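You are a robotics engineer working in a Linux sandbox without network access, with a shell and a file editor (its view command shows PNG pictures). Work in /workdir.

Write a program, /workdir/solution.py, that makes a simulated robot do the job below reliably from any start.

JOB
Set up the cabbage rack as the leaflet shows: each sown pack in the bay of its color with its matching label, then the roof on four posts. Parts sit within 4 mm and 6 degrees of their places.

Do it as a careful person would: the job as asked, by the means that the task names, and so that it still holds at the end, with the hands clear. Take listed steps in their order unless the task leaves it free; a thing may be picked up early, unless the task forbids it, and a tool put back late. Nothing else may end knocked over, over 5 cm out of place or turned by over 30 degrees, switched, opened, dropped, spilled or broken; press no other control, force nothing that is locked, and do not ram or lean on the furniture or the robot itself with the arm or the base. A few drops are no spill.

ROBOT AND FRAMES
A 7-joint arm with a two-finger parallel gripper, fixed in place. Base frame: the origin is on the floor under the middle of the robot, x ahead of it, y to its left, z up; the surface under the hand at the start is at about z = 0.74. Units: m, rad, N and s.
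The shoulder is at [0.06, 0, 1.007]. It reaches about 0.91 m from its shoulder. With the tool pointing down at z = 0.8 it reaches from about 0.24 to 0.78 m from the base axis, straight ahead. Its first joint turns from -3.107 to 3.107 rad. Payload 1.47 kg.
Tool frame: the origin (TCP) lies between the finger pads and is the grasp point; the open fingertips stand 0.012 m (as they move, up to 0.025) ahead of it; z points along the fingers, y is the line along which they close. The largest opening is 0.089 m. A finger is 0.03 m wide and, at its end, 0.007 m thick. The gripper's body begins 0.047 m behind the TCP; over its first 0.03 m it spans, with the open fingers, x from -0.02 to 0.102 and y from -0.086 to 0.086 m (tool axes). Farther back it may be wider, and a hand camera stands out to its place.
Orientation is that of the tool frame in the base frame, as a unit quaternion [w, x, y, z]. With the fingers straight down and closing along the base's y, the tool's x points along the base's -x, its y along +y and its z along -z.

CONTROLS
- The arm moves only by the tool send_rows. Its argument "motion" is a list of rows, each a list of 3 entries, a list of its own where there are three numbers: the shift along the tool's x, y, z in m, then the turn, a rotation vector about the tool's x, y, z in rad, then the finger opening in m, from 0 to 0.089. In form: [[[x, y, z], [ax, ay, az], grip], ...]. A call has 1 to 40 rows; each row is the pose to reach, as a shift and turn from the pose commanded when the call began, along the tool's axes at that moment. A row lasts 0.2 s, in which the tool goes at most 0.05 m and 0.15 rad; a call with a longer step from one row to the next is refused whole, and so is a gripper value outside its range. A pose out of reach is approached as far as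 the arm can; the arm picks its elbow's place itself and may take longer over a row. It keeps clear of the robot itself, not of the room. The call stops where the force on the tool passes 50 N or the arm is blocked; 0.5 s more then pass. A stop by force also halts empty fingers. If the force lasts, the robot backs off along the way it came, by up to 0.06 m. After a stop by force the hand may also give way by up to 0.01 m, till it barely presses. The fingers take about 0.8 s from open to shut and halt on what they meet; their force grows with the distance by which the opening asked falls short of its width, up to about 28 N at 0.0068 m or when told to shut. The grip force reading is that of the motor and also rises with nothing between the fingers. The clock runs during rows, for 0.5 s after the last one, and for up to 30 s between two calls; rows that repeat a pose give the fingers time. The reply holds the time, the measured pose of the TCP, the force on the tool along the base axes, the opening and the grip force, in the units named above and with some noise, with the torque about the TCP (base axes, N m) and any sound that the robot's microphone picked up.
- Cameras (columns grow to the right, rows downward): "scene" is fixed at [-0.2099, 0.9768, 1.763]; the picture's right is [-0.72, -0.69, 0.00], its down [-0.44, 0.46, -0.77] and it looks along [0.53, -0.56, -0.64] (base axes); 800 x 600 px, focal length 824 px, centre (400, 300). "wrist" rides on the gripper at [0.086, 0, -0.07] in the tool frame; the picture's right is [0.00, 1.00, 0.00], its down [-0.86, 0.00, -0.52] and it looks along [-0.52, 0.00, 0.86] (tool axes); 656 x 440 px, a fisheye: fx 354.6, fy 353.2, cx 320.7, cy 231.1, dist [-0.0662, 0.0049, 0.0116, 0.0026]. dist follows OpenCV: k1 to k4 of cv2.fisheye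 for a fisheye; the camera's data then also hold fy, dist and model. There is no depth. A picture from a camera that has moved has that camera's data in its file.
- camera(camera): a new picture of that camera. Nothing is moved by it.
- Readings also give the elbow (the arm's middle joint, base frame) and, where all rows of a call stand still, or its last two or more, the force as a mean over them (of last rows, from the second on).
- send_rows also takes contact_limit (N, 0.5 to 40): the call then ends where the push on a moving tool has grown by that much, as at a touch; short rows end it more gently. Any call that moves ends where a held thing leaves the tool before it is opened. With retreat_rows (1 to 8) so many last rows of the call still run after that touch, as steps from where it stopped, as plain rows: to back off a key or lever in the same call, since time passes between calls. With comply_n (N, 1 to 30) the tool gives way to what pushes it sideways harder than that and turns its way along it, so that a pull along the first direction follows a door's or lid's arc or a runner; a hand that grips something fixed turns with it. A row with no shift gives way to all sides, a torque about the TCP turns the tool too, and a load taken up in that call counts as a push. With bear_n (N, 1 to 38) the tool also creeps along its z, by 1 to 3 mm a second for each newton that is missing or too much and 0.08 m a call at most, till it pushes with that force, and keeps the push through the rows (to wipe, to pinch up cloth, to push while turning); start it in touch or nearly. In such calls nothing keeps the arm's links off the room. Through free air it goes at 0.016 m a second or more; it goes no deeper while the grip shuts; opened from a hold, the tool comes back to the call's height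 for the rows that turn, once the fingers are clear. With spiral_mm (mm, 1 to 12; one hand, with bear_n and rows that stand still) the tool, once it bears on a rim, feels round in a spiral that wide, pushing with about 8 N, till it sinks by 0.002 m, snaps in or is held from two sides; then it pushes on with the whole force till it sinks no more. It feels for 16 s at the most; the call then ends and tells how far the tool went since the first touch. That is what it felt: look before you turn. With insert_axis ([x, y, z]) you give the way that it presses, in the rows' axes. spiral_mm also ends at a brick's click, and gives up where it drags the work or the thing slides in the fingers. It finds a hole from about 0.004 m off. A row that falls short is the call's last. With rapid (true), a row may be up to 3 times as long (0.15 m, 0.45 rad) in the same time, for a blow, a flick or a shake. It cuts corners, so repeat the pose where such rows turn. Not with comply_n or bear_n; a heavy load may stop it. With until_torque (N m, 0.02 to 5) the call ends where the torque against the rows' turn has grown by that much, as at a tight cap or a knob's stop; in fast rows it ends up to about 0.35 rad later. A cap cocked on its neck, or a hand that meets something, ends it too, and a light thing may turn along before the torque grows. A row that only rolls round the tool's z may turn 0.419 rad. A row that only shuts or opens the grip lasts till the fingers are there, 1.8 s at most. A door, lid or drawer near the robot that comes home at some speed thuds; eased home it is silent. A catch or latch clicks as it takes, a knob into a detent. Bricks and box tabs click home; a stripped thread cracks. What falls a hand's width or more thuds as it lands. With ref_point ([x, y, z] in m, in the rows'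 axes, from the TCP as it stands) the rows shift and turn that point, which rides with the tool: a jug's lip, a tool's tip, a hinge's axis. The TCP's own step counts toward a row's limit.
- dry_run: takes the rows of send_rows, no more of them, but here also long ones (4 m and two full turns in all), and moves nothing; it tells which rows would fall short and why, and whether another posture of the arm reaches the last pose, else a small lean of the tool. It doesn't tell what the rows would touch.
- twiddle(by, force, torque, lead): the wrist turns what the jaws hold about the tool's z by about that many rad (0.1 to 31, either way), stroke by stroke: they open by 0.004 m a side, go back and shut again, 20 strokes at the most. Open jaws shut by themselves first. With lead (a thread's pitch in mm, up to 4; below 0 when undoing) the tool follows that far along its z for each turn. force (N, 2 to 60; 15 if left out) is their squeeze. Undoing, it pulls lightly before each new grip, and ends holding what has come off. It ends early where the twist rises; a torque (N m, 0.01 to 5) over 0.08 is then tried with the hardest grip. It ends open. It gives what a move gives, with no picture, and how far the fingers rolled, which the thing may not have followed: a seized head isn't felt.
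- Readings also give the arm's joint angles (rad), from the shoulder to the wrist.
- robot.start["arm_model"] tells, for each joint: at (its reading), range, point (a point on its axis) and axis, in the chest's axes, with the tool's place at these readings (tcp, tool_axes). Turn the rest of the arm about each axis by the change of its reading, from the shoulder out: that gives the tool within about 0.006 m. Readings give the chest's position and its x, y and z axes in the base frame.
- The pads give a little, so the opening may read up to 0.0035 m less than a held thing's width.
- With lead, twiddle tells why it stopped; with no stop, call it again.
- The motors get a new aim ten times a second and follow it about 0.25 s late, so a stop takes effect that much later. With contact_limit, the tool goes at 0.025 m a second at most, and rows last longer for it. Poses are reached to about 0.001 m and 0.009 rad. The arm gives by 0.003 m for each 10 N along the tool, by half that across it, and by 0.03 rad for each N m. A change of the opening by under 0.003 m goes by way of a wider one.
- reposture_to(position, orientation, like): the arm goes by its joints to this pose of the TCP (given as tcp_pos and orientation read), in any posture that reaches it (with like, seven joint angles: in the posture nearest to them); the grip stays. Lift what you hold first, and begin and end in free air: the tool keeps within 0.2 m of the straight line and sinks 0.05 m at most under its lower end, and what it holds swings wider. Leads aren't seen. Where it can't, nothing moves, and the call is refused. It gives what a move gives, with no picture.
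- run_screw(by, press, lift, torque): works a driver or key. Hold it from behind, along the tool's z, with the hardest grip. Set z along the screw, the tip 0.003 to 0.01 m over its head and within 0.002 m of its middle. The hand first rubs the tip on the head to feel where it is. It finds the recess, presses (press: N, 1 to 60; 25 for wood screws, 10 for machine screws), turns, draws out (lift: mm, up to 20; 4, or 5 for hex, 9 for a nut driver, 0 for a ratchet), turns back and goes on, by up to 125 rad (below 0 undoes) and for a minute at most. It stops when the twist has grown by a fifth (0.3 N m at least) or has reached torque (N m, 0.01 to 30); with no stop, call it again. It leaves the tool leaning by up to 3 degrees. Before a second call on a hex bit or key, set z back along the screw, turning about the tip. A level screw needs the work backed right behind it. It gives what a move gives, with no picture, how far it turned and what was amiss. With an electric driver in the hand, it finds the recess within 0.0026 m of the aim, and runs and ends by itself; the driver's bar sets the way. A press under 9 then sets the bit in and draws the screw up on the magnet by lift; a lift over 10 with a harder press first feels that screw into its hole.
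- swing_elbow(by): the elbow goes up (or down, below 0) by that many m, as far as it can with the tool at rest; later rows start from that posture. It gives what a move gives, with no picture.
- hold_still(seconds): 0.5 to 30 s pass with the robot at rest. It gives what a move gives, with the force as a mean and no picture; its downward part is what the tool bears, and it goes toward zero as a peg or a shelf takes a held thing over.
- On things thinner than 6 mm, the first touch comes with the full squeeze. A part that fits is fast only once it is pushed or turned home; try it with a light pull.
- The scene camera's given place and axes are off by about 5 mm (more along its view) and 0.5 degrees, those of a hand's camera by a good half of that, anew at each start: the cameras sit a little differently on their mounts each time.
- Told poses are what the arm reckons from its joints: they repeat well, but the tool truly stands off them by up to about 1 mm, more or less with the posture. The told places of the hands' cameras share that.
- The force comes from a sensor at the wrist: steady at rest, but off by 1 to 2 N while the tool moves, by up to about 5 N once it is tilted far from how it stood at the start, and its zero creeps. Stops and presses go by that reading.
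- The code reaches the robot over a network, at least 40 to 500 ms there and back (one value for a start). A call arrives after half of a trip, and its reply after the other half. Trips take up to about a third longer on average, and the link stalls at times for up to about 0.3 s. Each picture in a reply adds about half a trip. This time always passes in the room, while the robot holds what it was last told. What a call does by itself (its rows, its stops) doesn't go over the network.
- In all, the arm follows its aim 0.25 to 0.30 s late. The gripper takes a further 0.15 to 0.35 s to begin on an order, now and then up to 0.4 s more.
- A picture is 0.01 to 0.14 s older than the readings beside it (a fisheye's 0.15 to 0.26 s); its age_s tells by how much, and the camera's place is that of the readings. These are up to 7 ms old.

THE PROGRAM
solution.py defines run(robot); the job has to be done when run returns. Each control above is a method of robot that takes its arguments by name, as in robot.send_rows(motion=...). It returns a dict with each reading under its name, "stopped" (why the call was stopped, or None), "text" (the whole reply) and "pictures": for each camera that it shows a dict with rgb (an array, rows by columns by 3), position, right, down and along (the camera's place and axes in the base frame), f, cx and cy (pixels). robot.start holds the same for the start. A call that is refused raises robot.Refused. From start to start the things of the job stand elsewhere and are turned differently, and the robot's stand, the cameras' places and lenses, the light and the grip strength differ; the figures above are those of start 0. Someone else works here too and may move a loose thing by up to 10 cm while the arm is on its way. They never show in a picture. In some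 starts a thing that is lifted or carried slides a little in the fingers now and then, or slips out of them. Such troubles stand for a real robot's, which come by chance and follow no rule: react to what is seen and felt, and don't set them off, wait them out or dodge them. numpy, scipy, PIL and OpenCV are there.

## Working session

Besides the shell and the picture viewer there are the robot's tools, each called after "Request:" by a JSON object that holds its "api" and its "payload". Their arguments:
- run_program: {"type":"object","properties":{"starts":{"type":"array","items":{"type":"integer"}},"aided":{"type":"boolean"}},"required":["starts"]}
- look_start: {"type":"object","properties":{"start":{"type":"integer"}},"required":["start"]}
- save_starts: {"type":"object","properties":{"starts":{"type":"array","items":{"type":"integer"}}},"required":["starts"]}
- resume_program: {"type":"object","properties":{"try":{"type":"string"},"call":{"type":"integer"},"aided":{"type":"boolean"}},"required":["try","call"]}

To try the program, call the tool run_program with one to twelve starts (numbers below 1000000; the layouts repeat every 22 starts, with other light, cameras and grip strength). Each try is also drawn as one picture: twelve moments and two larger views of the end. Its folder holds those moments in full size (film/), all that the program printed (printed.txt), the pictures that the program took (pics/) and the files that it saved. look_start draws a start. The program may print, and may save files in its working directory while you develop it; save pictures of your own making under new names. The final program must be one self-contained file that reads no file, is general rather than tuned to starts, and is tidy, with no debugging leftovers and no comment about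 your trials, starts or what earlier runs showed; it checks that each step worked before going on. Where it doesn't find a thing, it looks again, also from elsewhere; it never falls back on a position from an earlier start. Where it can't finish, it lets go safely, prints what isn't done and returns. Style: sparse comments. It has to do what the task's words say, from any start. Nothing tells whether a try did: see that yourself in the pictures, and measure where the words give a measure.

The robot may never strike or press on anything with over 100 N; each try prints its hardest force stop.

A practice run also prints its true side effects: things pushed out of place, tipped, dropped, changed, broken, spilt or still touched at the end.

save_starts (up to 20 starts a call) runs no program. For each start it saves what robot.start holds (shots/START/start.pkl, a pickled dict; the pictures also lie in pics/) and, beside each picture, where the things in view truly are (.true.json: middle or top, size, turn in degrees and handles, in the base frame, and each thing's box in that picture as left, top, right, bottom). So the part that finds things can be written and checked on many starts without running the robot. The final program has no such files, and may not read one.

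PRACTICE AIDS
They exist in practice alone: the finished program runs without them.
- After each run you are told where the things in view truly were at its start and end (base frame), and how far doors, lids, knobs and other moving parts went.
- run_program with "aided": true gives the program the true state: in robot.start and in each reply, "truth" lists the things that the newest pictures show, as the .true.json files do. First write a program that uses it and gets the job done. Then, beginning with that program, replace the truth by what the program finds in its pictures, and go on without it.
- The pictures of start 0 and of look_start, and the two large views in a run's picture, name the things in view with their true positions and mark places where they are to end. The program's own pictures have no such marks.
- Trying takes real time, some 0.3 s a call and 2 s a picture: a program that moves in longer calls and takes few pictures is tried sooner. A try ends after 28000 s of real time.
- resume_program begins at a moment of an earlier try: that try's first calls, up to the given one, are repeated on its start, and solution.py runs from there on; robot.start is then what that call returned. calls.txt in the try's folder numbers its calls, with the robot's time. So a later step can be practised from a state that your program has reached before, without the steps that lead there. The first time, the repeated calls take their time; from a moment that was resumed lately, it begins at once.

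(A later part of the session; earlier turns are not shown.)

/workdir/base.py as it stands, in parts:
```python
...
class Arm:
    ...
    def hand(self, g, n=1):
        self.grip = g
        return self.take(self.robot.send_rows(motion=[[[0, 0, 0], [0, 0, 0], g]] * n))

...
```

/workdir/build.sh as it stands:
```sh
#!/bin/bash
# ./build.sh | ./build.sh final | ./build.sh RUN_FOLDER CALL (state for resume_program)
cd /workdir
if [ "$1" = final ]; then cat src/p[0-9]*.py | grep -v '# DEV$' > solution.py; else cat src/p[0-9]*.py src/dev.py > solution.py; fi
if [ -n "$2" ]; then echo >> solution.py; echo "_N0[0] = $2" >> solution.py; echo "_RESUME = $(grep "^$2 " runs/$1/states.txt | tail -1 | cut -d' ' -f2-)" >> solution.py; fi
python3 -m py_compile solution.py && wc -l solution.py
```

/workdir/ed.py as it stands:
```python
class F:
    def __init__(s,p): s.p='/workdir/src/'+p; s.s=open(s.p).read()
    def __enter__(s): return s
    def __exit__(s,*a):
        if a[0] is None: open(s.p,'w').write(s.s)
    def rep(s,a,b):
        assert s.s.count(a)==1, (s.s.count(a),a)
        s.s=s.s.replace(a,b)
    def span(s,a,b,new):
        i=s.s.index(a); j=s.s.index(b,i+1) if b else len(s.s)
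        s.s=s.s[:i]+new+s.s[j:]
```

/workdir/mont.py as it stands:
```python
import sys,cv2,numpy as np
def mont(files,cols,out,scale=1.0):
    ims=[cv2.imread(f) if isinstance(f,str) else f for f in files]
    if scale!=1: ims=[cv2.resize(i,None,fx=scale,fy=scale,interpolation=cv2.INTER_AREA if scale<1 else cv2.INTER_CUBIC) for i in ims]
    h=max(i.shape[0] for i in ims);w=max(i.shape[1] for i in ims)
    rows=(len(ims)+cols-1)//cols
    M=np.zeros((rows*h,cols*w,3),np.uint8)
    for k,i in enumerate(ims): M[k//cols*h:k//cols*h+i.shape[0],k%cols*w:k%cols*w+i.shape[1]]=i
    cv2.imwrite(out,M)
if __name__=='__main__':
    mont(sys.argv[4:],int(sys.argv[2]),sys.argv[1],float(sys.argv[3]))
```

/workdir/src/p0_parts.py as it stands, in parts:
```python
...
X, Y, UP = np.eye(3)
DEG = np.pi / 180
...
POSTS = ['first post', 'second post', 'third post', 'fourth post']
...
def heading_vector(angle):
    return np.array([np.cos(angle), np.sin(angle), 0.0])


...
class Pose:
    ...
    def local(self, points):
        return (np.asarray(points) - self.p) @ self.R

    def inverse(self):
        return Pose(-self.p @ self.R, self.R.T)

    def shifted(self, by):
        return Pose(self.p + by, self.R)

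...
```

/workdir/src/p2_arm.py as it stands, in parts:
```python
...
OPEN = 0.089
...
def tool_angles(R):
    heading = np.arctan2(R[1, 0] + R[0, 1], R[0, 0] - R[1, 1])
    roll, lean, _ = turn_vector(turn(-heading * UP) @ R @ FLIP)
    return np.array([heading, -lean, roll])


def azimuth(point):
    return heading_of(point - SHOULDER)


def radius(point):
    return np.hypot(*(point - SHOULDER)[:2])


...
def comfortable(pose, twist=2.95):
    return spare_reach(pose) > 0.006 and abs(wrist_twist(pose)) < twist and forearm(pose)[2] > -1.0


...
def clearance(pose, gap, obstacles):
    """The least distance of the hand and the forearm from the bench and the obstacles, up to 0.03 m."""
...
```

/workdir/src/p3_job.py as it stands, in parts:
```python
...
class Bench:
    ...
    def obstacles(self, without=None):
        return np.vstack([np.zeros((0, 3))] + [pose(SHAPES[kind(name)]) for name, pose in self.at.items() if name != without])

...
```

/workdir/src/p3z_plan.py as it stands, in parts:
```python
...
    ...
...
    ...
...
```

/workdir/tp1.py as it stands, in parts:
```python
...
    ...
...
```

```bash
        self.ground = cv2.convexHull(np.vstack([self.at[name](SHAPES[name])[:, :2] for name in SIZES]).astype(np.float32))""","""                self.place(name, pose)
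        self.ground = cv2.convexHull(np.vstack([self.at[name](SHAPES[kind(name)])[:, :2] for name in STANDING]).astype(np.float32))""")
    f.rep("""        tags = [pose(lattice((k - 2) * BAY_PITCH + span(-0.018, 0.018, 0.006), -0.068, RACK_SIZE[2])) for k in range(5)]
        self.bays = match_colours([overview, views[-1]], tags, COLOURS)
""","""        self.bays = match_colours([overview, views[-1]], [self.tag(bay) for bay in range(5)], PACKS)
""")
    f.span("def match_colours(",None,'''def match_colours(views, places, names):
    """Which of the places, each a set of points, shows the colour of which part."""
    shares = np.nan_to_num([[[view.share(colour_of(name), points) for points in places] for name in names] for view in views]).max(axis=0)
    rows = range(len(names))
    order = max(itertools.permutations(rows), key=lambda order: shares[rows, order].sum())
    note('   colours', order, shares[rows, order])  # DEV
    if shares[rows, order].min() < 0.06:
        raise Setback('the colours could not be told')
    return dict(zip(names, order))

''')
with F('p1_vision.py') as f:
    f.rep("""    model.block(LABEL_BLOCK_SIZE, 0.005)
""","""    model.block(LABEL_BLOCK_SIZE, 0.005)
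    model.solids = [(Pose([x, 0, BLOCK_FLOOR]), (0.024, 0.008, 0.102)) for x in LABEL_SEATS]
""")
    f.rep("def post_block_model(seats=range(4)):","def post_block_model(seats):")
    f.rep("def rack_model(filled=(), posts=()):","def rack_model(filled, posts):")

open('/workdir/src/p3z_plan.py','w').write('''
# ---------------------------------------------------------------- grasps

# A grip: the lines along which the fingers may close, the width there, the opening asked for, and places for the pads.
Grip = collections.namedtuple('Grip', 'axes width squeeze points')
GRIPS = {'pack': [Grip((X, -X), 0.042, 0.0, lattice(0, (0, -0.02, 0.02, -0.034, 0.034, -0.046, 0.046), 0.045)),
                  Grip((UP, -UP), 0.058, 0.0, lattice(0, (-0.0205, 0.0205, -0.046, 0.046), 0.029))],
         'label': [Grip((Y, -Y), 0.002, 0.0, lattice(0, 0, (0.062, 0.075, 0.088))),
                   Grip((X, -X), 0.022, 0.019, lattice(0, 0, (0.08, 0.088, 0.07, 0.055, 0.04)))],
         'post': [Grip(circle(1, 0, 24), 0.016, 0.0, lattice(0, 0, (0.152, 0.166, 0.135, 0.115, 0.09, 0.06)))],
         'roof': [Grip((X, -X), 0.02, 0.0, lattice(0, (0, -0.03, 0.03), 0.0265))]}

# A socket: how deep a part goes in, the turns that fit, where the part waits before it, and the touch that stops it.
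Socket = collections.namedtuple('Socket', 'depth turns before touch')
SOCKETS = {'pack': Socket(0.03, (0,), 0.0, 5), 'label': Socket(0.036, (0, 180), 0.043, 3),
           'post': Socket(0.03, range(0, 360, 15), 0.022, 6), 'roof': Socket(0.021, (0, 180), 0.0, 6)}
Grasp = collections.namedtuple('Grasp', 'name hand grip width touch')
HOVER, LIFT, PAD, OVER_FLOOR = 0.026, 0.046, 0.012, 0.005
NOTHING = np.zeros((0, 3))


def backed(hand, by):
    return hand.shifted(-by * hand.R[:, 2])


def lean_of(R):
    return np.arctan2(R[2, 0], -R[2, 2])


def grasps(name, pose, up, seating):
    """Grasps on a part, best first, that leave the hand above it when its direction `up` is turned upward."""
    what, options = kind(name), []
    surface, righting = pose(SHAPES[what]), turn_between(pose.R @ up, UP)
    liked = 16 * DEG if what == 'post' else 0
    for grip in GRIPS[what]:
        slants = range(-42, 43, 6) if what == 'pack' and not seating else (0,)
        for y in (pose.R @ axis for axis in grip.axes if abs(axis @ up) < 0.6 and abs(pose.R[2] @ axis) < 0.75):
            down = unit(y * y[2] - UP)
            steepest = np.array([np.cross(y, down), y, down]).T
            for lean, slant in itertools.product(range(-68, 69, 4), slants):
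                R = steepest @ turn(lean * DEG * Y) @ turn(slant * DEG * X)
                later = righting @ R
                if max(R[2, 2], later[2, 2]) < -0.37:
                    twist = abs(wrap(heading_of(R[:, 0]) - azimuth(pose.p)))
                    cost = 0.15 * np.hypot(lean_of(R) - liked, lean_of(later) - liked) + 0.04 * twist + 0.3 * abs(y[2])
                    options += [(cost / DEG + abs(slant) + 1.5 * k, R, grip, point, slant) for k, point in enumerate(pose(grip.points))]
    for _, R, grip, point, slant in sorted(options, key=lambda option: option[0]):
        tip, width = fingertip(grip.width), grip.width
        hand = Pose(point - (tip - PAD) * R[:, 2], R)
        if spare_reach(hand) < -0.01:
            continue
        points = hand.local(surface)
        if slant:
            between = points[(abs(points[:, 0]) < 0.016) & (points[:, 2] < tip), 1]
            hand, width = hand.shifted((between.max() + between.min()) / 2 * R[:, 1]), np.ptp(between)
        floor = surface[np.hypot(*(surface - point)[:, :2].T) < 0.03, 2].min()
        if seating and what == 'pack' and pose.tilt < 20 * DEG:
            floor += SOCKETS[what].depth - 0.002
        floor += 0.0095 * (what == 'roof')
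        rise = floor + OVER_FLOOR - hand(lattice((-0.016, 0.016), 0, tip))[:, 2].min()
        if width < OPEN - 0.008:
            yield Grasp(name, hand.shifted(max(rise, 0) * UP), grip, width, rise > 0 and name in LABELS + POSTS)


def access(hand, width, obstacles, surface=NOTHING):
    """The room that there is to come to a grasp or to leave it, and the opening for that."""
    best = (-1.0, OPEN)
    shut = clearance(hand, width, obstacles)
    for play in (0.024, 0.017, 0.011, 0.0055):
        opening = min(OPEN, width + play)
        if min(shut, play / 2) > max(best[0], 0.001) and clearance(hand, opening, surface) > 0.001:
            rooms = [clearance(backed(hand, by), opening, obstacles) for by in (0, 0.02, 0.045, 0.075)]
            best = max(best, (min(shut, (opening - width) / 2, *rooms), opening))
    return best


def standoff(hand, surface):
    """How far back the hand is well clear of a part."""
    return next((by for by in np.arange(0.04, 0.11, 0.01) if clearance(backed(hand, by), 0.0, surface) > 0.018), 0.11)


def resting(name, inhand, up, point, heading):
    """The pose in which a held part rests on the bench at a point, with the hand turned to a heading."""
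    R = turn_between(up, UP)
    R = turn((heading - tool_angles(R @ inhand.R.T)[0]) * UP) @ R
    return on_bench(name, Pose(point - R @ centre_of(name), R))


def nearest_rests(ups, upward):
    return sorted((up for up in ups if up @ upward > -0.3), key=lambda up: -up @ upward)[:2]


class Planner(Bench):
    """Chooses how to take a part and where to bring it: stage 0 is its seat, the others are the groups of RESTS."""

    def __init__(self, robot):
        super().__init__(robot)
        self.failed = []

    def seat(self, name):
        """What carries a part in the end, and the part's pose there."""
        if name in LABELS:
            carrier, where = colour_of(name) + ' pack', [0, SLOT_Y, SLOT_FLOOR]
        elif name in PACKS:
            carrier, where = 'rack', [(self.bays[name] - 2) * BAY_PITCH, 0, RACK_FLOOR]
        else:
            carrier, where = 'rack', [*HOLES[POSTS.index(name)], RACK_FLOOR] if name in POSTS else [0, 0, RACK_FLOOR + POST_SHAFT]
        return carrier, self.at[carrier] @ Pose(where)

    def way_in(self, name, inhand, width, obstacles, like):
        """The seat, turned to suit a hand that now has the pose `like`, if the hand can bring the part there."""
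        socket, seat = SOCKETS[kind(name)], self.seat(name)[1]
        seats = [Pose(seat.p, seat.R @ turn(angle * DEG * UP)) for angle in socket.turns]
        options = [(wrist_twist(seat @ inhand.inverse()), seat) for seat in seats]
        now = wrist_twist(like)
        for _, seat in sorted(options, key=lambda option: abs(option[0]) + 0.5 * abs(option[0] - now))[:11]:
            hand = seat @ inhand.inverse()
            over, twist = hand.shifted((socket.depth + HOVER) * UP), 2.3 if hand.R[2, 2] < -0.85 else np.pi
            if (comfortable(hand, twist) and comfortable(over, twist) and clearance(over, width, obstacles) > 0.008
                    and access(hand, width, obstacles)[0] > 0.0015):
                return seat

    def can_take(self, grasp, pose, obstacles, room):
        """The opening for a grasp, if the hand can get there and lift the part."""
        hand = grasp.hand
        if (comfortable(hand) and comfortable(hand.shifted(LIFT * UP)) and comfortable(backed(hand, 0.07))
                and not any(hand.distance(other) < 0.012 and hand.angle(other) < 10 * DEG for other in self.failed)):
            left, opening = access(hand, grasp.width, obstacles, pose(SHAPES[kind(grasp.name)]))
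            if left > room and clearance(hand.shifted(LIFT / 2 * UP), grasp.width, obstacles) > 0.001:
                return opening

    def plan(self, name, pose, stage, room):
        """The best grasp from which a part at that pose can be brought to a stage."""
        obstacles = self.obstacles(name)
        for up in nearest_rests(RESTS[kind(name)][stage - 1], pose.R[2]) if stage else [UP]:
            for grasp in itertools.islice(grasps(name, pose, up, stage == 0), 1500):
                inhand = grasp.hand.inverse() @ pose
                if not comfortable(grasp.hand) or clearance(grasp.hand, grasp.width, NOTHING) < room:
                    continue
                if stage:
                    hand = resting(name, inhand, up, SHOULDER + 0.55 * X, np.pi / 3) @ inhand.inverse()
                    if not comfortable(hand) or clearance(hand, grasp.width, NOTHING) < 0.004:
                        continue
                if self.can_take(grasp, pose, obstacles, room) and (stage or self.way_in(name, inhand, grasp.width, obstacles, grasp.hand)):
                    return grasp

    def choose(self, names):
        """The grasp on one of the parts that brings it farthest."""
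        for stage, room, name in itertools.product(range(len(RESTS[kind(names[0])]) + 1), (0.004, 0.002), names):
            grasp = self.plan(name, self.at[name], stage, room)
            if grasp:
                note('   plan', name, stage, room, self.at[name].local(grasp.hand.p) * 1000, tool_angles(grasp.hand.R) / DEG, grasp.width, grasp.touch)  # DEV
                return grasp

    def on_ground(self, points):
        return all(cv2.pointPolygonTest(self.ground, tuple(map(float, point[:2])), False) >= 0 for point in points)

    def free_place(self):
        """Where to set the held part down, in a way that lets the next grasp bring it farther if there is one."""
        name, inhand, _ = self.held
        obstacles, here, shape = self.obstacles(), self.load.p, SHAPES[kind(name)][::7]
        around = cKDTree(obstacles[:, :2])
        points = [SHOULDER + r * heading_vector(side * DEG) for r in (0.4, 0.46, 0.52, 0.58, 0.64) for side in range(-80, 81, 5)]
        options = [(point, twist) for point in points if self.on_ground([point]) and around.query(point[:2])[0] > 0.035
                   for twist in range(-165, 166, 15)]
        options.sort(key=lambda option: np.hypot(*(option[0] - here)[:2]) + 0.001 * abs(option[1]))
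        for stage, ups in enumerate(RESTS[kind(name)] + [[self.load.R[2]]], 1):
            for up, (room, foresee) in itertools.product(nearest_rests(ups, -inhand.R[2])[:1], ((0.03, True), (0.012, True), (0.012, False))):
                misses = collections.Counter()
                for point, twist in options:
                    if misses[twist] > 1:
                        continue
                    place = resting(name, inhand, up, point, azimuth(point) + twist * DEG)
                    hand = (place @ inhand.inverse()).shifted(0.004 * UP)
                    if clearance(hand, self.arm.gap, NOTHING) < 0.002:
                        break
                    if (comfortable(hand) and comfortable(hand.shifted(HOVER * UP)) and around.query(place(shape)[:, :2])[0].min() > room
                            and self.on_ground(place(shape[::5])) and access(hand, self.arm.gap, obstacles)[0] > 0.002):
                        if not foresee or any(self.plan(name, place, earlier, 0.004) for earlier in range(min(stage, len(RESTS[kind(name)])))):
                            note('   free place', stage, room, foresee, twist, place.p)  # DEV
                            return place
                        misses[twist] += 1
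        raise Setback('no free place for the ' + name)

    def plan_drag(self, name):
        """The hand's pose with shut fingers on top of a part, and a shift that draws the part into the open."""
        pose, obstacles = self.at[name], self.obstacles(name)
        surface = pose(SHAPES[kind(name)])
        walls = cKDTree(obstacles[obstacles[:, 2] > surface[:, 2].min() + 0.005, :2])

        def freedom(by):
            return np.minimum(walls.query((surface[::5] + by)[:, :2])[0], 0.04).mean()

        def merit(by):
            centre = pose(centre_of(name)) + by
            return freedom(by) + min(0, 5 * (freedom(by / 4) - freedom(0))) - 0.3 * max(0, abs(radius(centre) - 0.52) - 0.12)

        longest = pose.R[:, np.argmax(SIZES[kind(name)])]
        for by in sorted(circle(0.045, 0, 12), key=lambda by: -merit(by))[:3]:
            for lean, along, roll, twist in itertools.product((0, 20, 40), (0, 0.02, -0.02, 0.04, -0.04), (0, 15, -15), (0, 30, -30, 60, -60, 90, -90)):
                over = pose(centre_of(name)) + along * longest
                point = np.r_[over[:2], surface[np.argsort(np.hypot(*(surface - over)[:, :2].T))[:12], 2].max()]
                R = tool(azimuth(point) + twist * DEG, lean * DEG, roll * DEG)
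                hand = Pose(point - R @ (-0.014 * np.sign(lean), 0, fingertip(0)), R)
                way = [hand.shifted(shift + 0.006 * UP) for shift in (0.03 * UP, 0 * by, by / 2, by)]
                if (all(comfortable(at) and clearance(at, 0.0, obstacles) > 0.003 for at in way)
                        and not any(hand.distance(other) < 0.012 for other in self.failed)):
                    return hand, by
        raise Setback('the %s cannot be got at' % name)

''')

open('/workdir/src/p4_steps.py','w').write('''
# ---------------------------------------------------------------- the job

# How far a part may have slid in the fingers, along and about the tool's axes.
SLIDE = np.array([0.008, 0.0004, 0.012, 0.003, 0.25, 0.003])
PECKS = [(0, 0), (1, 0), (-1, 0), (0, 1), (0, -1), (2, 0), (-2, 0)]
STEPS_AT_MOST, SETBACKS_AT_MOST = 220, 20


class Job(Planner):
    def __init__(self, robot):
        super().__init__(robot)
        self.done, self.prepared, self.misses, self.doubts, self.shown = set(), set(), 0, 0, False

    # ---- taking

    def confirm(self, name, view):
        """Updates the pose of a part that is about to be taken; tells whether it was seen."""
        if name in self.fallen:
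            pose, likeness = find_near(name, [self.for_finding(name, view)], self.at[name], 0.002 * LEVEL_WAY)
            note('   confirm', name, likeness, (pose.p - self.at[name].p) * 1000, off_truth(name, pose))  # DEV
            if likeness > 0.3:
                self.at[name] = pose
            return likeness > 0.3
        return self.measure(self.on[name][0] if name in self.on else name, view)

    def lose(self, name):
        self.done.discard(name)
        self.lost[name] = self.forget(name)(centre_of(name))

    def pick(self, names):
        arm, grasp = self.arm, self.choose(names)
        if grasp is None:
            return self.drag(names[0])
        name, before = grasp.name, self.at[grasp.name]
        back = standoff(grasp.hand, before(SHAPES[kind(name)]))
        arm.set_grip(self.can_take(grasp, before, self.obstacles(name), 0.001))
        self.failed.append(grasp.hand)
        self.travel(backed(grasp.hand, back))
        self.failed.pop()
        view = self.look()
        if not self.confirm(name, view):
            return self.locate(self.on[name][0], 0.36) if name in self.on else self.lose(name)
        self.glance(view, self.on[name][0] if name in self.on else name)
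        pose = self.at[name]
        grasp = grasp._replace(hand=pose @ before.inverse() @ grasp.hand)
        opening = self.can_take(grasp, pose, self.obstacles(name), 0.001)
        if opening and pose.distance(before) < 0.01 and pose.angle(before) < 8 * DEG:
            arm.set_grip(opening)
            arm.move(backed(grasp.hand, back - 0.012))
            self.take(grasp)

    def take(self, grasp):
        arm, name, pose, opening = self.arm, grasp.name, self.at[grasp.name], self.arm.grip
        away = arm.aim
        if arm.feel(grasp.hand.p - arm.aim.p, 5) and not (grasp.touch and arm.pose.distance(grasp.hand) < 0.005):
            trouble = 'the fingers met something on the way to the ' + name
        elif name in STANDING and name not in self.fallen and not (
                self.measure(name, self.look()) and self.at[name].distance(pose) < 0.005 and self.at[name].angle(pose) < 5 * DEG):
            trouble = 'the %s is not where it was' % name
        else:
            if grasp.touch:
                arm.feel(-(OVER_FLOOR + 0.004) * UP, 3, 0.0015)
            arm.set_grip(grasp.grip.squeeze)
            note('   gripped', name, arm.gap, arm.force, (arm.pose.p - grasp.hand.p) * 1000)  # DEV
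            trouble = None if self.holds(grasp.grip) and arm.gap < 1.5 * grasp.width + 0.002 else 'the fingers missed the ' + name
        if trouble:
            self.failed.append(grasp.hand)
            arm.set_grip(opening)
            arm.move(away, step=0.012)
            if name in self.fallen:
                self.lose(name)
            raise Setback(trouble)
        rise = LIFT if name in self.on or name in self.fallen else 0.03
        self.held = Hold(name, self.between_pads(arm.pose.inverse() @ self.forget(name), grasp.grip), grasp.grip)
        self.misses, self.doubts, self.shown = 0, 0, False
        sabotage(self)  # DEV
        arm.shift(rise * UP, 0.009)

    @staticmethod
    def between_pads(pose, grip):
        """A part's pose in the hand once the pads have squared it and brought it to their middle."""
        axis = max((pose.R @ axis for axis in grip.axes), key=lambda axis: axis @ Y)
        pad = (fingertip(grip.width) - PAD) * UP
        pose = Pose(pad, turn_between(axis, Y)) @ pose.shifted(-pad)
        return pose.shifted(-pose(grip.points[0])[1] * Y)

    def holds(self, grip):
        return self.arm.gap > max(0.4 * grip.width, grip.squeeze + 0.0012)

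    def check_hold(self):
        if not self.holds(self.held.grip):
            raise Setback('the %s has left the fingers' % self.held.name)

    def drag(self, name):
        """Draws a part that the fingers cannot get round into the open."""
        arm = self.arm
        hand, by = self.plan_drag(name)
        note('   drag', name, hand.p, tool_angles(hand.R) / DEG, by)  # DEV
        self.failed.append(hand)
        arm.set_grip(0.0)
        self.travel(hand.shifted(0.03 * UP))
        if not self.confirm(name, self.look()) or arm.feel(-0.04 * UP, 3, 0.003):
            if arm.pose.p[2] < hand.p[2] + 0.01:
                arm.follow(arm.route([arm.aim.shifted(by)], 0.006), bear_n=4)
        arm.shift(0.04 * UP)
        self.lose(name)

    # ---- the part in the hand

    def hand_for(self, pose):
        return pose @ self.held.pose.inverse()

    def note_load(self, pose):
        self.held = self.held._replace(pose=self.arm.pose.inverse() @ pose)

    def slid(self, views, spread=SLIDE):
        hand = self.arm.pose
        return find_near(self.held.name, views, self.load, spread, hand.R, self.load.local(hand([0, 0, PAD])))

    def see_load(self):
        """Measures how the load sits in the fingers; gives the picture with it blanked out, or None if that took a trip."""
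        self.check_hold()
        name, view, load = self.held.name, self.look(), self.load
        if name in STANDING:
            pose, sure = self.fit_load(self.for_finding(name, view))
        elif name in POSTS:
            pose, quality = fit([view], post_model(), load, np.array([0.001, 0.001, 0.001, 0.05, 0.05, 1e-5]), 0.008, load.local(self.arm.pose.p))
            sure = quality > 0.3 and pose.distance(load) < (0.008 if self.shown else 0.004)
            note('   held post', quality, (pose.p - load.p) * 1000, off_truth(name, pose))  # DEV
        else:
            found, likeness = self.slid([self.for_finding(name, view)])
            astray = np.linalg.norm(view.project(found.p) - view.project(load.p))
            pose, sure = load, likeness > 0.2 and astray < (14 if self.shown else 7)
            note('   held label', likeness, astray, (found.p - load.p) * 1000, off_truth(name, pose))  # DEV
        if sure:
            self.note_load(pose)
        elif self.doubts < 3:
            return self.show_load()
        return self.without_load(view)

    def fit_load(self, view):
        """The pose of a held pack or roof by its edges, and whether that is sure."""
        name, load = self.held.name, self.load
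        model, pivot = self.model(name), load.local(self.arm.pose.p)
        starts = [load]
        for _ in range(2):
            fits = [fit([view], model, start, LOOSE, pivot=pivot) for start in starts]
            quality, score, pose = max(((q, agreement(view, model, pose), pose) for pose, q in fits), key=lambda f: f[0] + f[1])
            note('   held', name, quality, score, load.local(pose.p) * 1000, turn_vector(load.R.T @ pose.R) / DEG, off_truth(name, pose))  # DEV
            if quality > 0.65 and score > 0.8 and len(starts) == 1:
                break
            found = self.slid([view], SLIDE + (0, 0.003, 0, 0.12, 0, 0.12))[0]
            starts = [pose, found] + ([found @ Pose(np.zeros(3), turn(np.pi * UP))] if name in PACKS else [])
        return pose, quality > 0.5 and score > 0.6

    def scene_view(self, grey=None, fix=np.zeros(6)):
        picture = self.robot.camera(camera='scene')['pictures']['scene']
        grey = bench_grey(picture['rgb']) if grey is None else grey
        return View(picture, grey, fix, self.arm.pose, self.arm.gap), grey

    def show_load(self):
        """Holds the load side on to the scene camera, which sees what the hand's camera cannot tell."""
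        name, rack, model = self.held.name, self.at['rack'], self.model('rack')
        self.doubts += 1
        before, grey = self.scene_view()
        side, obstacles, options = heading_of(before.camera.p - rack.p), self.obstacles(), []
        lean = lean_of(turn_between(self.load.R[:, 2], UP) @ self.arm.pose.R)
        material = Skin(name, 9, np.zeros(3)).patches[0][0]
        for x, y, z, sign in itertools.product((-0.2, -0.1, 0, 0.1, 0.2), (-0.2, -0.13, -0.06), (0.13, 0.2), (-1, 1)):
            R = tool(side + sign * np.pi / 2, np.clip(lean, -0.5, 0.5))
            hand = Pose(rack([x, y, z]) - R @ self.held.pose.p, R)
            behind = before.share(material, (hand @ self.held.pose)(3 * SHAPES[kind(name)] - 2 * centre_of(name)))
            if comfortable(hand, 2.6) and self.room(hand, obstacles) > 0.025 and behind == behind:
                options.append((behind + hand.distance(self.arm.pose) - 9 * min(0, (hand.p - rack.p) @ heading_vector(side) + 0.08), len(options), hand))
        if not options:
            raise Setback('no place to show the ' + name)
        self.travel(min(options)[-1])
        self.check_hold()
        scene, _ = self.scene_view(grey)
        scene.expected[..., 1] = 1 - cv2.dilate(before.material(material), np.ones((3, 3)))
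        seen, _ = search(before, model, rack.p, 0.04, rack.yaw + np.arange(-2, 3) * DEG)
        fix = np.r_[0, 0, 0, turn_vector(turn_between(unit(before.told.local(seen.p)), unit(before.told.local(rack.p))))]
        quality = fit([before, scene], model, rack, np.full(6, 1e-4), 0.008, fix=fix)[1]
        pose, likeness = self.slid([self.for_finding(name, self.look()), scene], 1.3 * SLIDE)
        note('   shown', quality, fix * 1000, likeness, self.load.local(pose.p) * 1000, turn_vector(self.arm.pose.R.T @ pose.R @ self.load.R.T @ self.arm.pose.R) / DEG, off_truth(name, self.load), off_truth(name, pose))  # DEV
        if quality > 0.3 and likeness > 0.25:
            self.note_load(pose)
            self.shown = True

    # ---- placing

    def carry(self):
        name, inhand, _ = self.held
        seat = self.misses < 3 and self.way_in(name, inhand, self.arm.gap, self.obstacles(), self.arm.aim)
        self.put_in(name, seat) if seat else self.put_down(name)

    def lower(self, to, stages):
        """Lowers the load through (height over `to`, force, step) till it touches; gives that height, or None."""
        for height, limit, step in stages:
            if self.arm.feel((to.p[2] + height - self.load.p[2]) * UP, limit, step):
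                self.check_hold()
                note('   lowered', (self.load.p - to.p) * 1000, self.arm.force, self.arm.gap)  # DEV
                return self.load.p[2] - to.p[2]
        note('   no touch')  # DEV

    def release(self, pose):
        arm, name = self.arm, self.held.name
        opening = access(arm.pose.shifted(0.003 * UP), arm.gap, self.obstacles())
        arm.set_grip(opening[1] if opening[0] > 0 else arm.gap + 0.0055)
        self.held = None
        self.at[name] = pose
        arm.shift(-standoff(arm.pose, pose(SHAPES[kind(name)])) * arm.aim.R[:, 2], 0.012)

    def put_down(self, name):
        if name in PACKS and self.see_load() is None:
            return
        place = self.free_place()
        self.travel(self.hand_for(place.shifted(HOVER * UP)))
        view = self.see_load() if name in STANDING else self.without_load(self.look())
        if view is None or self.load.angle(place) > 5 * DEG:
            return
        self.glance(view)
        if load_clearance(name, place.shifted(0.025 * UP), self.obstacles()) < 0.008:
            return
        self.arm.move(self.hand_for(place.shifted(0.02 * UP)))
        self.lower(place, ((0.006, 3, 0.005), (-0.025, 3, 0.0012)))
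        self.release(place)
        if name not in STANDING or place.tilt > DEG:
            self.fallen.add(name)
        if not self.confirm(name, self.look()):
            self.lose(name)

    def put_in(self, name, seat):
        arm, socket = self.arm, SOCKETS[kind(name)]
        carrier, before = self.seat(name)
        self.travel(self.hand_for(seat.shifted((socket.depth + HOVER) * UP - socket.before * before.R[:, 1])))
        expected, view = self.load, self.see_load()
        if view is None:
            return
        if not self.measure('rack', view) and (name, 'rack') not in self.prepared:
            self.prepared.add((name, 'rack'))
            return self.locate('rack', 0.42)
        if name in LABELS:
            self.check_seated(carrier, view)
        seat = self.seat(name)[1] @ before.inverse() @ seat
        if seat.distance(before) > 0.01 or self.load.distance(expected) > 0.01 or self.load.angle(seat) > 6 * DEG:
            return
        arm.move(self.hand_for(seat.shifted((socket.depth + HOVER - 0.008) * UP)))
        stages = ((socket.depth + 0.005, 4, 0.005), (socket.depth - 0.009, 4, 0.0015), (0.006, socket.touch, 0.005), (-0.012, socket.touch, 0.0012))
        ahead = heading_vector(tool_angles(arm.aim.R)[0])
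        for along, across in PECKS:
            by = (seat.p - self.load.p) * (1, 1, 0) + 0.0022 * (along * ahead + across * np.cross(UP, ahead))
            if np.linalg.norm(by) > 0.0005:
                arm.shift(by)
            height = self.lower(seat, stages)
            if height is not None and height < socket.depth - 0.008:
                self.release(seat)
                self.on[name] = carrier, Pose(np.zeros(3))
                self.place(name, seat)
                return self.done.add(name) if self.check_seated(name, self.look()) else self.lose(name)
            if height is None or abs(height - socket.depth) > 0.005 or (name in LABELS and not self.shown):
                break
            arm.shift((socket.depth + 0.005 - height) * UP)
        self.misses += 1
        arm.shift((seat.p[2] + socket.depth + HOVER - self.load.p[2]).clip(0.015) * UP, 0.008)
        self.prepared.discard((name, 'rack'))
        self.locate('rack', 0.42) if name in STANDING or self.misses > 1 else self.show_load()

    # ---- checking

    def seated(self, name, pose):
        seat, centre = self.seat(name)[1], centre_of(name)
        turned = min(pose.angle(Pose(seat.p, seat.R @ turn(angle * DEG * UP))) for angle in SOCKETS[kind(name)].turns)
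        off, tilt = {'label': (0.007, 14 * DEG), 'post': (0.005, 9 * DEG)}.get(kind(name), (0.005, 5 * DEG))
        return np.linalg.norm(pose(centre) - seat(centre)) < off and turned < tilt

    def check_seated(self, name, view):
        """Whether a picture shows a part in its seat."""
        if name in STANDING:
            pose, quality = fit([view], self.model(name), self.at[name], LOOSE / 3, pivot=2 * centre_of(name))
            sure = quality > 0.5
        else:
            pose, quality = find_near(name, [self.for_finding(name, view)], self.at[name], np.array([0.0015] * 3 + [0.03] * 3))
            sure = quality > 0.25
        note('   seated', name, quality, self.seat(name)[1].local(pose(centre_of(name)) - centre_of(name)) * 1000, pose.tilt / DEG, self.seated(name, pose), off_truth(name, pose))  # DEV
        if sure and self.seated(name, pose) and name in PACKS:
            self.place(name, pose)
        return sure and self.seated(name, pose)

    def find_again(self, name):
        self.hunt(name)
        if self.seated(name, self.at[name]):
            self.fallen.discard(name)
            carrier, seat = self.seat(name)
            self.on[name] = carrier, Pose(np.zeros(3))
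            self.place(name, seat)
            self.done.add(name)

    def read_labels(self):
        """Finds out which label stands where in their block."""
        for _ in range(3):
            block = self.at['label block']
            heading = min(block.yaw + np.pi / 2, block.yaw - np.pi / 2, key=lambda h: abs(wrap(h - azimuth(block.p))))
            view = self.look_at(block.p + 0.06 * UP, 0.2, -0.09, heading)
            if not self.measure('label block', view):
                self.locate('label block')
            elif self.at['label block'].distance(block) < 0.02:
                break
        block = self.at['label block']
        faces = [block(lattice(x + span(-0.012, 0.012, 0.001), 0, span(0.04, 0.108, 0.002))) for x in LABEL_SEATS]
        for name, k in match_colours([view], faces, LABELS).items():
            self.place(name, block @ Pose([LABEL_SEATS[k], 0, BLOCK_FLOOR]))

    def inspect(self):
        """Looks over all that is set up, before the roof hides it."""
        views = [self.locate('rack', 0.4)]
        views.append(self.look_at(self.at['rack'].p + 0.06 * UP, 0.3, 0.16, self.at['rack'].yaw + np.pi / 2))
        for name in PARTS[:-1]:
            if not any(self.check_seated(name, view) for view in views[::1 if name in PACKS else -1]):
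                self.lose(name)

    def prepare(self, what):
        {'label': self.read_labels, 'post': lambda: self.locate('post block', 0.36), 'roof': self.inspect}[what]()
        self.prepared.add(what)

    def next_step(self):
        if self.ground is None:
            return self.get_to_know,
        if self.held:
            return self.carry,
        if self.lost:
            return self.find_again, next(iter(self.lost))
        left = [name for name in PARTS if name not in self.done]
        if left and left[0] in PACKS:
            return self.pick, sorted(set(left) & set(PACKS), key=lambda name: (name not in self.fallen, radius(self.at[name].p)))
        if left:
            return (self.pick, left[:1]) if kind(left[0]) in self.prepared else (self.prepare, kind(left[0]))

    def recover(self):
        """After a setback: notes what has left the fingers, and gets clear of whatever the hand touches."""
        arm = self.arm
        arm.settle()
        if self.held and not self.holds(self.held.grip):
            note('LOST', self.held.name, self.load.p)  # DEV
            self.lost[self.held.name], self.held = self.load(centre_of(self.held.name)), None
        elif self.held:
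            self.misses += 1
        if arm.pose.p[2] < 1.05:
            arm.follow(arm.route([within_reach(arm.aim.shifted(0.04 * UP))], 0.012))
        if self.ground is not None:
            self.glance(self.without_load(self.look()))

    def complete(self):
        setbacks, trouble = 0, None
        for _ in range(STEPS_AT_MOST):
            if self.next_step() is None or setbacks > SETBACKS_AT_MOST:
                break
            step, *what = self.next_step()
            checkpoint(self, step.__name__, *what)  # DEV
            try:
                self.limber_up()
                step(*what)
            except (Setback, self.robot.Refused) as caught:
                note('SETBACK', caught)  # DEV
                setbacks, trouble = setbacks + 1, caught
                self.recover()
        return trouble

    def withdraw(self):
        """Sets down what is still held and takes the hand away."""
        for _ in range(4):
            try:
                if not self.held:
                    return self.go_up()
                self.put_down(self.held.name)
            except (Setback, self.robot.Refused):
                self.recover()


def run(robot):
    job = Job(robot)
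    restore(job)  # DEV
    trouble = job.complete()
    job.withdraw()
    left = [name for name in PARTS if name not in job.done]
    print('Not done: %s (%s).' % (', '.join(left), trouble) if left else 'The cabbage rack is set up.')
''')
with F('dev.py') as f:
    f.span("def off_truth(","    c = pose(","""def off_truth(name, pose):
    full, h = {'rack': ('rack base', .02), 'roof': ('rack roof', .017), 'post': ('roof post', .103), 'post block': ('post block', .02), 'label block': ('label block', .018),
               'pack': (colour_of(name) + ' cell pack', .029), 'label': (colour_of(name) + ' stake label', .05)}[kind(name)]
""")
    f.rep("t['tilt'])\n","t['tilt']) + ('' if abs(pose.tilt / DEG - t['tilt']) < 1.5 else '!tilt%.0f' % (pose.tilt / DEG))\n")
    f.rep("    if isinstance(v, dict):","    if hasattr(v, '_fields'): return type(v).__name__ + '(' + ', '.join(map(_src, v)) + ')'\n    if isinstance(v, dict):")
    f.rep("_N0 = [0]\n","""_N0 = [0]
_DROPS = {}
def sabotage(job):
    pass
""")
with F('p0_parts.py') as f:
    f.rep("return name if name in SIZES else name.split()[-1]","return name if name in SIZES else name.split()[-1]")
E
./build.sh
cat > tp1.py <<'E'
# plans every layout offline from the true places
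import sys,json,glob,time; sys.path.insert(0,'/workdir')
exec(open('/workdir/solution.py').read())
def world(n):
    T={}
    for f in glob.glob(f'/workdir/shots/{n}/pics/*.true.json'):
        t=json.load(open(f)); t=t if isinstance(t,list) else t['things']
        for x in t: T[x['name'],tuple(x['centre'])]=x
    T=list(T.values()); get=lambda name:[t for t in T if t['name']==name]
    j=Job.__new__(Job); 
    class A: pass
    class R: start={'orientation':[0,0,1,0],'tcp_pos':[.4,0,1.05],'finger_gap':.089,'joint angles':[0]*7,'ft_force':[0,0,0]}
    Job.__init__(j,R)
    st=lambda t,flip=0: Pose.standing(*t['centre'][:2],t['yaw']*DEG+flip)
    j.place('rack',st(get('rack base')[0])); j.place('roof',st(get('rack roof')[0]))
    for c in COLOURS: j.place(c+' pack',st(get(c+' cell pack')[0]))
    P=get('roof post'); L=[t for t in T if 'stake' in t['name']]
    assert len(P)==4 and len(L)==5
    j.place('post block',j.facing('post block',Pose.standing(*np.mean([t['centre'] for t in P],0)[:2],P[0]['yaw']*DEG)))
    j.place('label block',j.facing('label block',Pose.standing(*np.mean([t['centre'] for t in L],0)[:2],L[0]['yaw']*DEG)))
    j.at['leaflet']=j.at['rack']@Pose([0,.1,0]); j.bays={p:k for k,p in enumerate(PACKS)}
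    j.ground=cv2.convexHull(np.vstack([j.at[name](SHAPES[kind(name)])[:, :2] for name in STANDING]).astype(np.float32))
    return j
def play(j,names,log):
    """plans a part through to its seat"""
    for k in range(5):
        t=time.time(); g=j.choose(names)
        if g is None: log.append('NONE %s %.1fs'%(names[0],time.time()-t)); return None
        name=g.name; before=j.at[name]
        j.arm.pose=j.arm.aim=g.hand.shifted(-OVER_FLOOR*UP*g.touch); j.arm.gap=g.grip.width
        j.held=Hold(name,j.between_pads(j.arm.pose.inverse()@j.forget(name),g.grip),g.grip)
        j.arm.pose=j.arm.aim=j.arm.pose.shifted(.04*UP)
        seat=j.way_in(name,j.held.pose,j.arm.gap,j.obstacles(),j.arm.aim)
        a=tool_angles(g.hand.R)/DEG; d='%s tw%.0f l%.0f r%.0f'%(name,wrist_twist(g.hand)/DEG,a[1],a[2])
        if seat:
            h=j.hand_for(seat); j.held=None; j.on[name]=j.seat(name)[0],Pose(np.zeros(3)); j.place(name,seat); j.done.add(name)
            log.append(d+'>seat tw%.0f l%.0f %.1fs'%(wrist_twist(h)/DEG,tool_angles(h.R)[1]/DEG,time.time()-t)); return name
        try: place=j.free_place()
        except Setback as e: log.append(d+' '+str(e)); j.held=None; j.at[name]=before; return None
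        h=j.hand_for(place); j.held=None; j.at[name]=place; names=[name]
        log.append(d+'>down(t%.0f) tw%.0f l%.0f %.1fs'%(place.tilt/DEG,wrist_twist(h)/DEG,tool_angles(h.R)[1]/DEG,time.time()-t))
def whole(n):
    try: j=world(n)
    except (AssertionError,IndexError): return '%d incomplete truth'%n
    log=[]; j.prepared={'label','post','roof'}
    while j.next_step() and play(j,j.next_step()[1],log): pass
    return '%d: '%n+'; '.join(l for l in log if 'label' not in l or 'NONE' in l or ' l0 r' not in l.replace('-0','0'))
if __name__=='__main__':
    import multiprocessing as mp
    for r in mp.Pool(8).map(whole,[int(a) for a in sys.argv[1:]]): print(r.replace(' pack','').replace(' post','').replace(' r-0','').replace(' r0',''))
E
nproc; OMP_NUM_THREADS=1 OPENBLAS_NUM_THREADS=1 python3 tp1.py 0 1 2 3 4 5
```

```text
1878 solution.py
2
0: purple tw-138 l-0>seat tw-2 l-0 0.8s; blue tw-23 l-0>seat tw-9 l-0 0.3s; red tw116 l-0>seat tw-22 l-0 0.2s; green tw131 l-0>seat tw-27 l-0 0.6s; yellow tw-81 l16 r23>down(t0) tw0 l16 1.4s; yellow tw0 l32>seat tw168 l32 0.7s; green label tw81 l-4>seat tw63 l-4 0.1s; red label tw85 l-4>seat tw68 l-4 0.1s; yellow label tw-90 l4>seat tw-106 l4 0.1s; blue label tw-86 l4>seat tw-100 l4 0.1s; first tw-8 l16>seat tw2 l16 0.1s; second tw-4 l16>seat tw3 l16 0.1s; third tw0 l16>seat tw-5 l16 0.1s; fourth tw3 l16>seat tw4 l16 0.0s; roof tw-20 l-0>seat tw-15 l-0 0.0s
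1: red tw-90 l-0>seat tw-18 l-0 0.1s; purple tw54 l4>seat tw-1 l4 0.0s; blue tw-38 l4>seat tw-7 l4 0.4s; green tw151 l-20>seat tw-21 l-20 0.7s; yellow tw-53 l56 r8>down(t0) tw0 l56 0.8s; yellow tw0 l-0>seat tw-13 l-0 0.5s; green label tw-50 l4>seat tw70 l4 0.2s; red label tw-46 l4>seat tw74 l4 0.2s; yellow label tw-42 l4>seat tw-104 l4 0.2s; blue label tw-39 l4>seat tw-98 l4 0.2s; first tw-6 l16>seat tw6 l16 0.2s; second tw-1 l16>seat tw3 l16 0.2s; third tw3 l16>seat tw1 l16 0.1s; fourth tw7 l16>seat tw3 l16 0.1s; roof tw-31 l-0>seat tw-13 l-0 0.0s
2: purple tw54 l-0>seat tw-6 l-0 0.2s; blue tw-34 l-0>seat tw-11 l-0 0.4s; red tw64 l-0>seat tw-22 l-0 0.2s; yellow tw-68 l52>seat tw-28 l52 0.4s; green tw74 l8 r-30>seat tw-29 l8 0.6s; green label tw-69 l4>seat tw66 l4 0.3s; red label tw-64 l4>seat tw-112 l4 0.3s; yellow label tw-60 l4>seat tw-107 l4 0.3s; blue label tw-56 l4>seat tw-102 l4 0.2s; first tw1 l16>seat tw2 l16 0.2s; second tw5 l16>seat tw-2 l16 0.2s; third tw8 l16>seat tw-3 l16 0.2s; fourth tw-6 l16>seat tw-2 l16 0.1s; roof tw-22 l-0>seat tw-17 l-0 0.0s
3: red tw-47 l-0>seat tw-16 l-0 0.2s; blue tw-35 l-0>seat tw-5 l-0 0.2s; purple tw-147 l-0>seat tw1 l-0 1.0s; green tw-138 l-0>seat tw-21 l-0 0.5s; yellow tw-57 l52 r8>down(t0) tw0 l52 1.7s; yellow tw0 l32>seat tw171 l32 0.6s; green label tw-82 l4>seat tw-111 l4 0.1s; red label tw-78 l4>seat tw-107 l4 0.1s; yellow label tw-74 l4>seat tw-101 l4 0.1s; blue label tw-71 l4>seat tw-96 l4 0.1s; first tw-29 l16>seat tw-9 l16 0.1s; second tw-23 l16>seat tw-11 l16 0.1s; third tw-18 l16>seat tw3 l16 0.1s; fourth tw4 l16>seat tw7 l16 0.1s; roof tw-28 l-0>seat tw-10 l-0 0.0s
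4: red tw-76 l-0>seat tw-22 l-0 0.1s; purple tw134 l-0>seat tw-4 l-0 0.1s; blue tw7 l-0>seat tw-10 l-0 0.3s; green tw-33 l4>seat tw-28 l4 0.3s; yellow tw-55 l32>seat tw-23 l32 0.4s; green label tw-70 l4>seat tw66 l4 0.3s; red label tw-65 l4>seat tw-112 l4 0.3s; yellow label tw-61 l4>seat tw-107 l4 0.3s; blue label tw-56 l4>seat tw-101 l4 0.2s; first tw-2 l16>seat tw2 l16 0.2s; second tw3 l16>seat tw0 l16 0.2s; third tw7 l16>seat tw-4 l16 0.2s; fourth tw-6 l16>seat tw0 l16 0.2s; roof tw-18 l-0>seat tw-16 l-0 0.1s
5: red tw-35 l-0>seat tw-16 l-0 0.2s; purple tw-86 l-0>seat tw4 l-0 0.1s; blue tw-19 l-0>seat tw-3 l-0 0.4s; yellow tw-67 l-0>seat tw-9 l-0 0.5s; green tw-4 l32>seat tw163 l32 0.7s; green label tw-73 l4>seat tw-112 l4 0.3s; red label tw-69 l4>seat tw-106 l4 0.2s; yellow label tw-65 l4>seat tw-100 l4 0.2s; blue label tw-62 l4>seat tw-94 l4 0.2s; first tw-17 l16>seat tw-9 l16 0.2s; second tw-13 l16>seat tw-8 l16 0.2s; third tw-8 l16>seat tw2 l16 0.2s; fourth tw-4 l16>seat tw-6 l16 0.2s; roof tw-8 l-0>seat tw-9 l-0 0.1s
```

```bash
cd /workdir && python3 - <<'E'
from ed import F
with F('p3z_plan.py') as f:
    f.rep("""    shut = clearance(hand, width, obstacles)
    for play in (0.024, 0.017, 0.011, 0.0055):
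        opening = min(OPEN, width + play)
        if min(shut, play / 2) > max(best[0], 0.001) and""","""    for play in (0.024, 0.017, 0.011, 0.0055) if clearance(hand, width, obstacles) > 0.0015 else ():
        opening = min(OPEN, width + play)
        if play / 2 > best[0] and""")
    f.rep("min(shut, (opening - width) / 2, *rooms)","min((opening - width) / 2, *rooms)")
    f.rep("""            over, twist = hand.shifted((socket.depth + HOVER) * UP), 2.3 if hand.R[2, 2] < -0.85 else np.pi
""","""            over = hand.shifted((socket.depth + HOVER) * UP)
            twist = np.pi if hand.R[:, 2] @ heading_vector(azimuth(hand.p)) > 0.55 else 2.3
""")
E
./build.sh; sed -i 's/mp.Pool(8)/mp.Pool(2)/' tp1.py;  export OMP_NUM_THREADS=1 OPENBLAS_NUM_THREADS=1; time python3 tp1.py $(seq 0 19) | sed -E 's/ [0-9.]+s//g; s/l-0/l0/g; s/[a-z]+ tw-?[0-9]+ l0>seat tw-?[0-9]+ l0;?//g; s/[a-z]+ tw-?[0-9]{1,2} l16>seat tw-?[0-9]+ l16;//g; s/  +/ /g'
```

```text
1878 solution.py
0: yellow tw-81 l16 r23>down(t0) tw-17 l16; 
1: purple tw54 l4>seat tw-1 l4; blue tw-38 l4>seat tw-7 l4; green tw151 l-20>seat tw-21 l-20; yellow tw-53 l56 r8>down(t0) tw0 l56; 
2: yellow tw-68 l52>seat tw-28 l52; green tw74 l8 r-30>seat tw-29 l8; 
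3: yellow tw-57 l52 r8>down(t0) tw-24 l52; 
4: green tw-33 l4>seat tw-28 l4; yellow tw-55 l32>seat tw-23 l32; 
5: green tw-4 l8>down(t0) tw-16 l8; 
6: blue tw61 l4>seat tw-3 l4; green tw-67 l48>down(t0) tw-22 l48; 
7: green tw-56 l12>seat tw-34 l12; yellow tw-24 l56>down(t0) tw-22 l56; 
8: yellow tw147 l-4>seat tw-4 l-4; 
9: yellow tw148 l-16>seat tw-19 l-16; 
10: yellow tw88 l0 r-12>seat tw-23 l0; green tw88 l0 r-18>seat tw-33 l0; 
11: yellow tw-78 l36 r5>down(t0) tw0 l36; 
12: green tw-42 l4>seat tw-27 l4; NONE first
13: 
14: green tw-49 l44>seat tw-51 l44; purple tw2 l0>down(t0) tw-15 l0; blue tw82 l0 r-6>seat tw-21 l0; 
15: blue tw-73 l40 r5>down(t0) tw0 l40; green label tw-101 l28>seat tw-114 l28; 
16: green tw-70 l12>seat tw-34 l12; yellow tw-57 l52>seat tw-37 l52; 
17: blue tw-60 l28>seat tw-14 l28; green tw-42 l28>seat tw-32 l28; yellow tw-75 l36 r10>down(t0) tw0 l36; green label tw-85 l4>seat tw67 l4; red label tw-89 l20>seat tw77 l20; yellow label tw-72 l-8>seat tw-103 l-8; 
18: blue tw-30 l4>seat tw-1 l4; yellow tw4 l12>seat tw-7 l12; green tw-36 l28>seat tw-21 l28; 
19: yellow tw157 l-12>seat tw-9 l-12; 
real	0m21.987s
user	0m40.331s
sys	0m0.099s
```

```bash
cd /workdir && cat > tp2.py <<'E'
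from tp1 import *
for n in (12,15,17):
    j=world(n); print(n,{k:(v.p[:2].round(3).tolist(),round(v.yaw/DEG)) for k,v in j.at.items() if 'block' in k or k in('rack','roof','first post','fourth post')})
j=world(12)
for name in POSTS:
    pose=j.at[name]; ob=j.obstacles(name); c=collections.Counter()
    for g in grasps(name,pose,UP,True):
        if not comfortable(g.hand): c['unc']+=1
        elif not j.can_take(g,pose,ob,.002): c['take']+=1
        else: c['ok']+=1; print(name,sum(c.values()),tool_angles(g.hand.R)/DEG,pose.local(g.hand.p),j.way_in(name,g.hand.inverse()@pose,.016,ob,g.hand) is not None); break
    print(c,radius(pose.p))
E
python3 tp2.py
```

```text
12 {'rack': ([0.538, 0.074], -95), 'roof': ([0.35, 0.062], -91), 'post block': ([0.692, -0.228], -106), 'first post': ([0.712, -0.159], -106), 'fourth post': ([0.672, -0.298], -106), 'label block': ([0.396, -0.228], -91)}
15 {'rack': ([0.437, 0.401], -46), 'roof': ([0.309, 0.273], -51), 'post block': ([0.672, 0.151], -41), 'first post': ([0.618, 0.198], -41), 'fourth post': ([0.726, 0.104], -41), 'label block': ([0.555, 0.099], -68)}
17 {'rack': ([0.662, 0.159], -92), 'roof': ([0.461, 0.165], -92), 'post block': ([0.691, -0.176], -74), 'first post': ([0.671, -0.107], -74), 'fourth post': ([0.711, -0.245], -74), 'label block': ([0.578, -0.131], -90)}
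Counter({'take': 2994, 'unc': 342}) 0.6712690109634502
second post 76 [ 7.40000000e+01  1.60000000e+01 -4.34508895e-17] [3.58328563e-03 7.02913435e-18 1.64496402e-01] True
Counter({'take': 75, 'ok': 1}) 0.6710813934935782
third post 38 [-9.10000000e+01  1.60000000e+01  1.20747789e-16] [-0.00346119 -0.00092742  0.1644964 ] True
Counter({'take': 37, 'ok': 1}) 0.6743192035725493
fourth post 10 [ 1.40000000e+01  1.60000000e+01 -9.68769125e-19] [ 0.00179164 -0.00310322  0.1644964 ] True
Counter({'take': 9, 'ok': 1}) 0.6809335796684958
```

```bash
cd /workdir && python3 mont.py tmp/a.png 3 0.66 shots/12/pics/*scene.png shots/15/pics/*scene.png shots/17/pics/*scene.png
```

```text
(no output)
```

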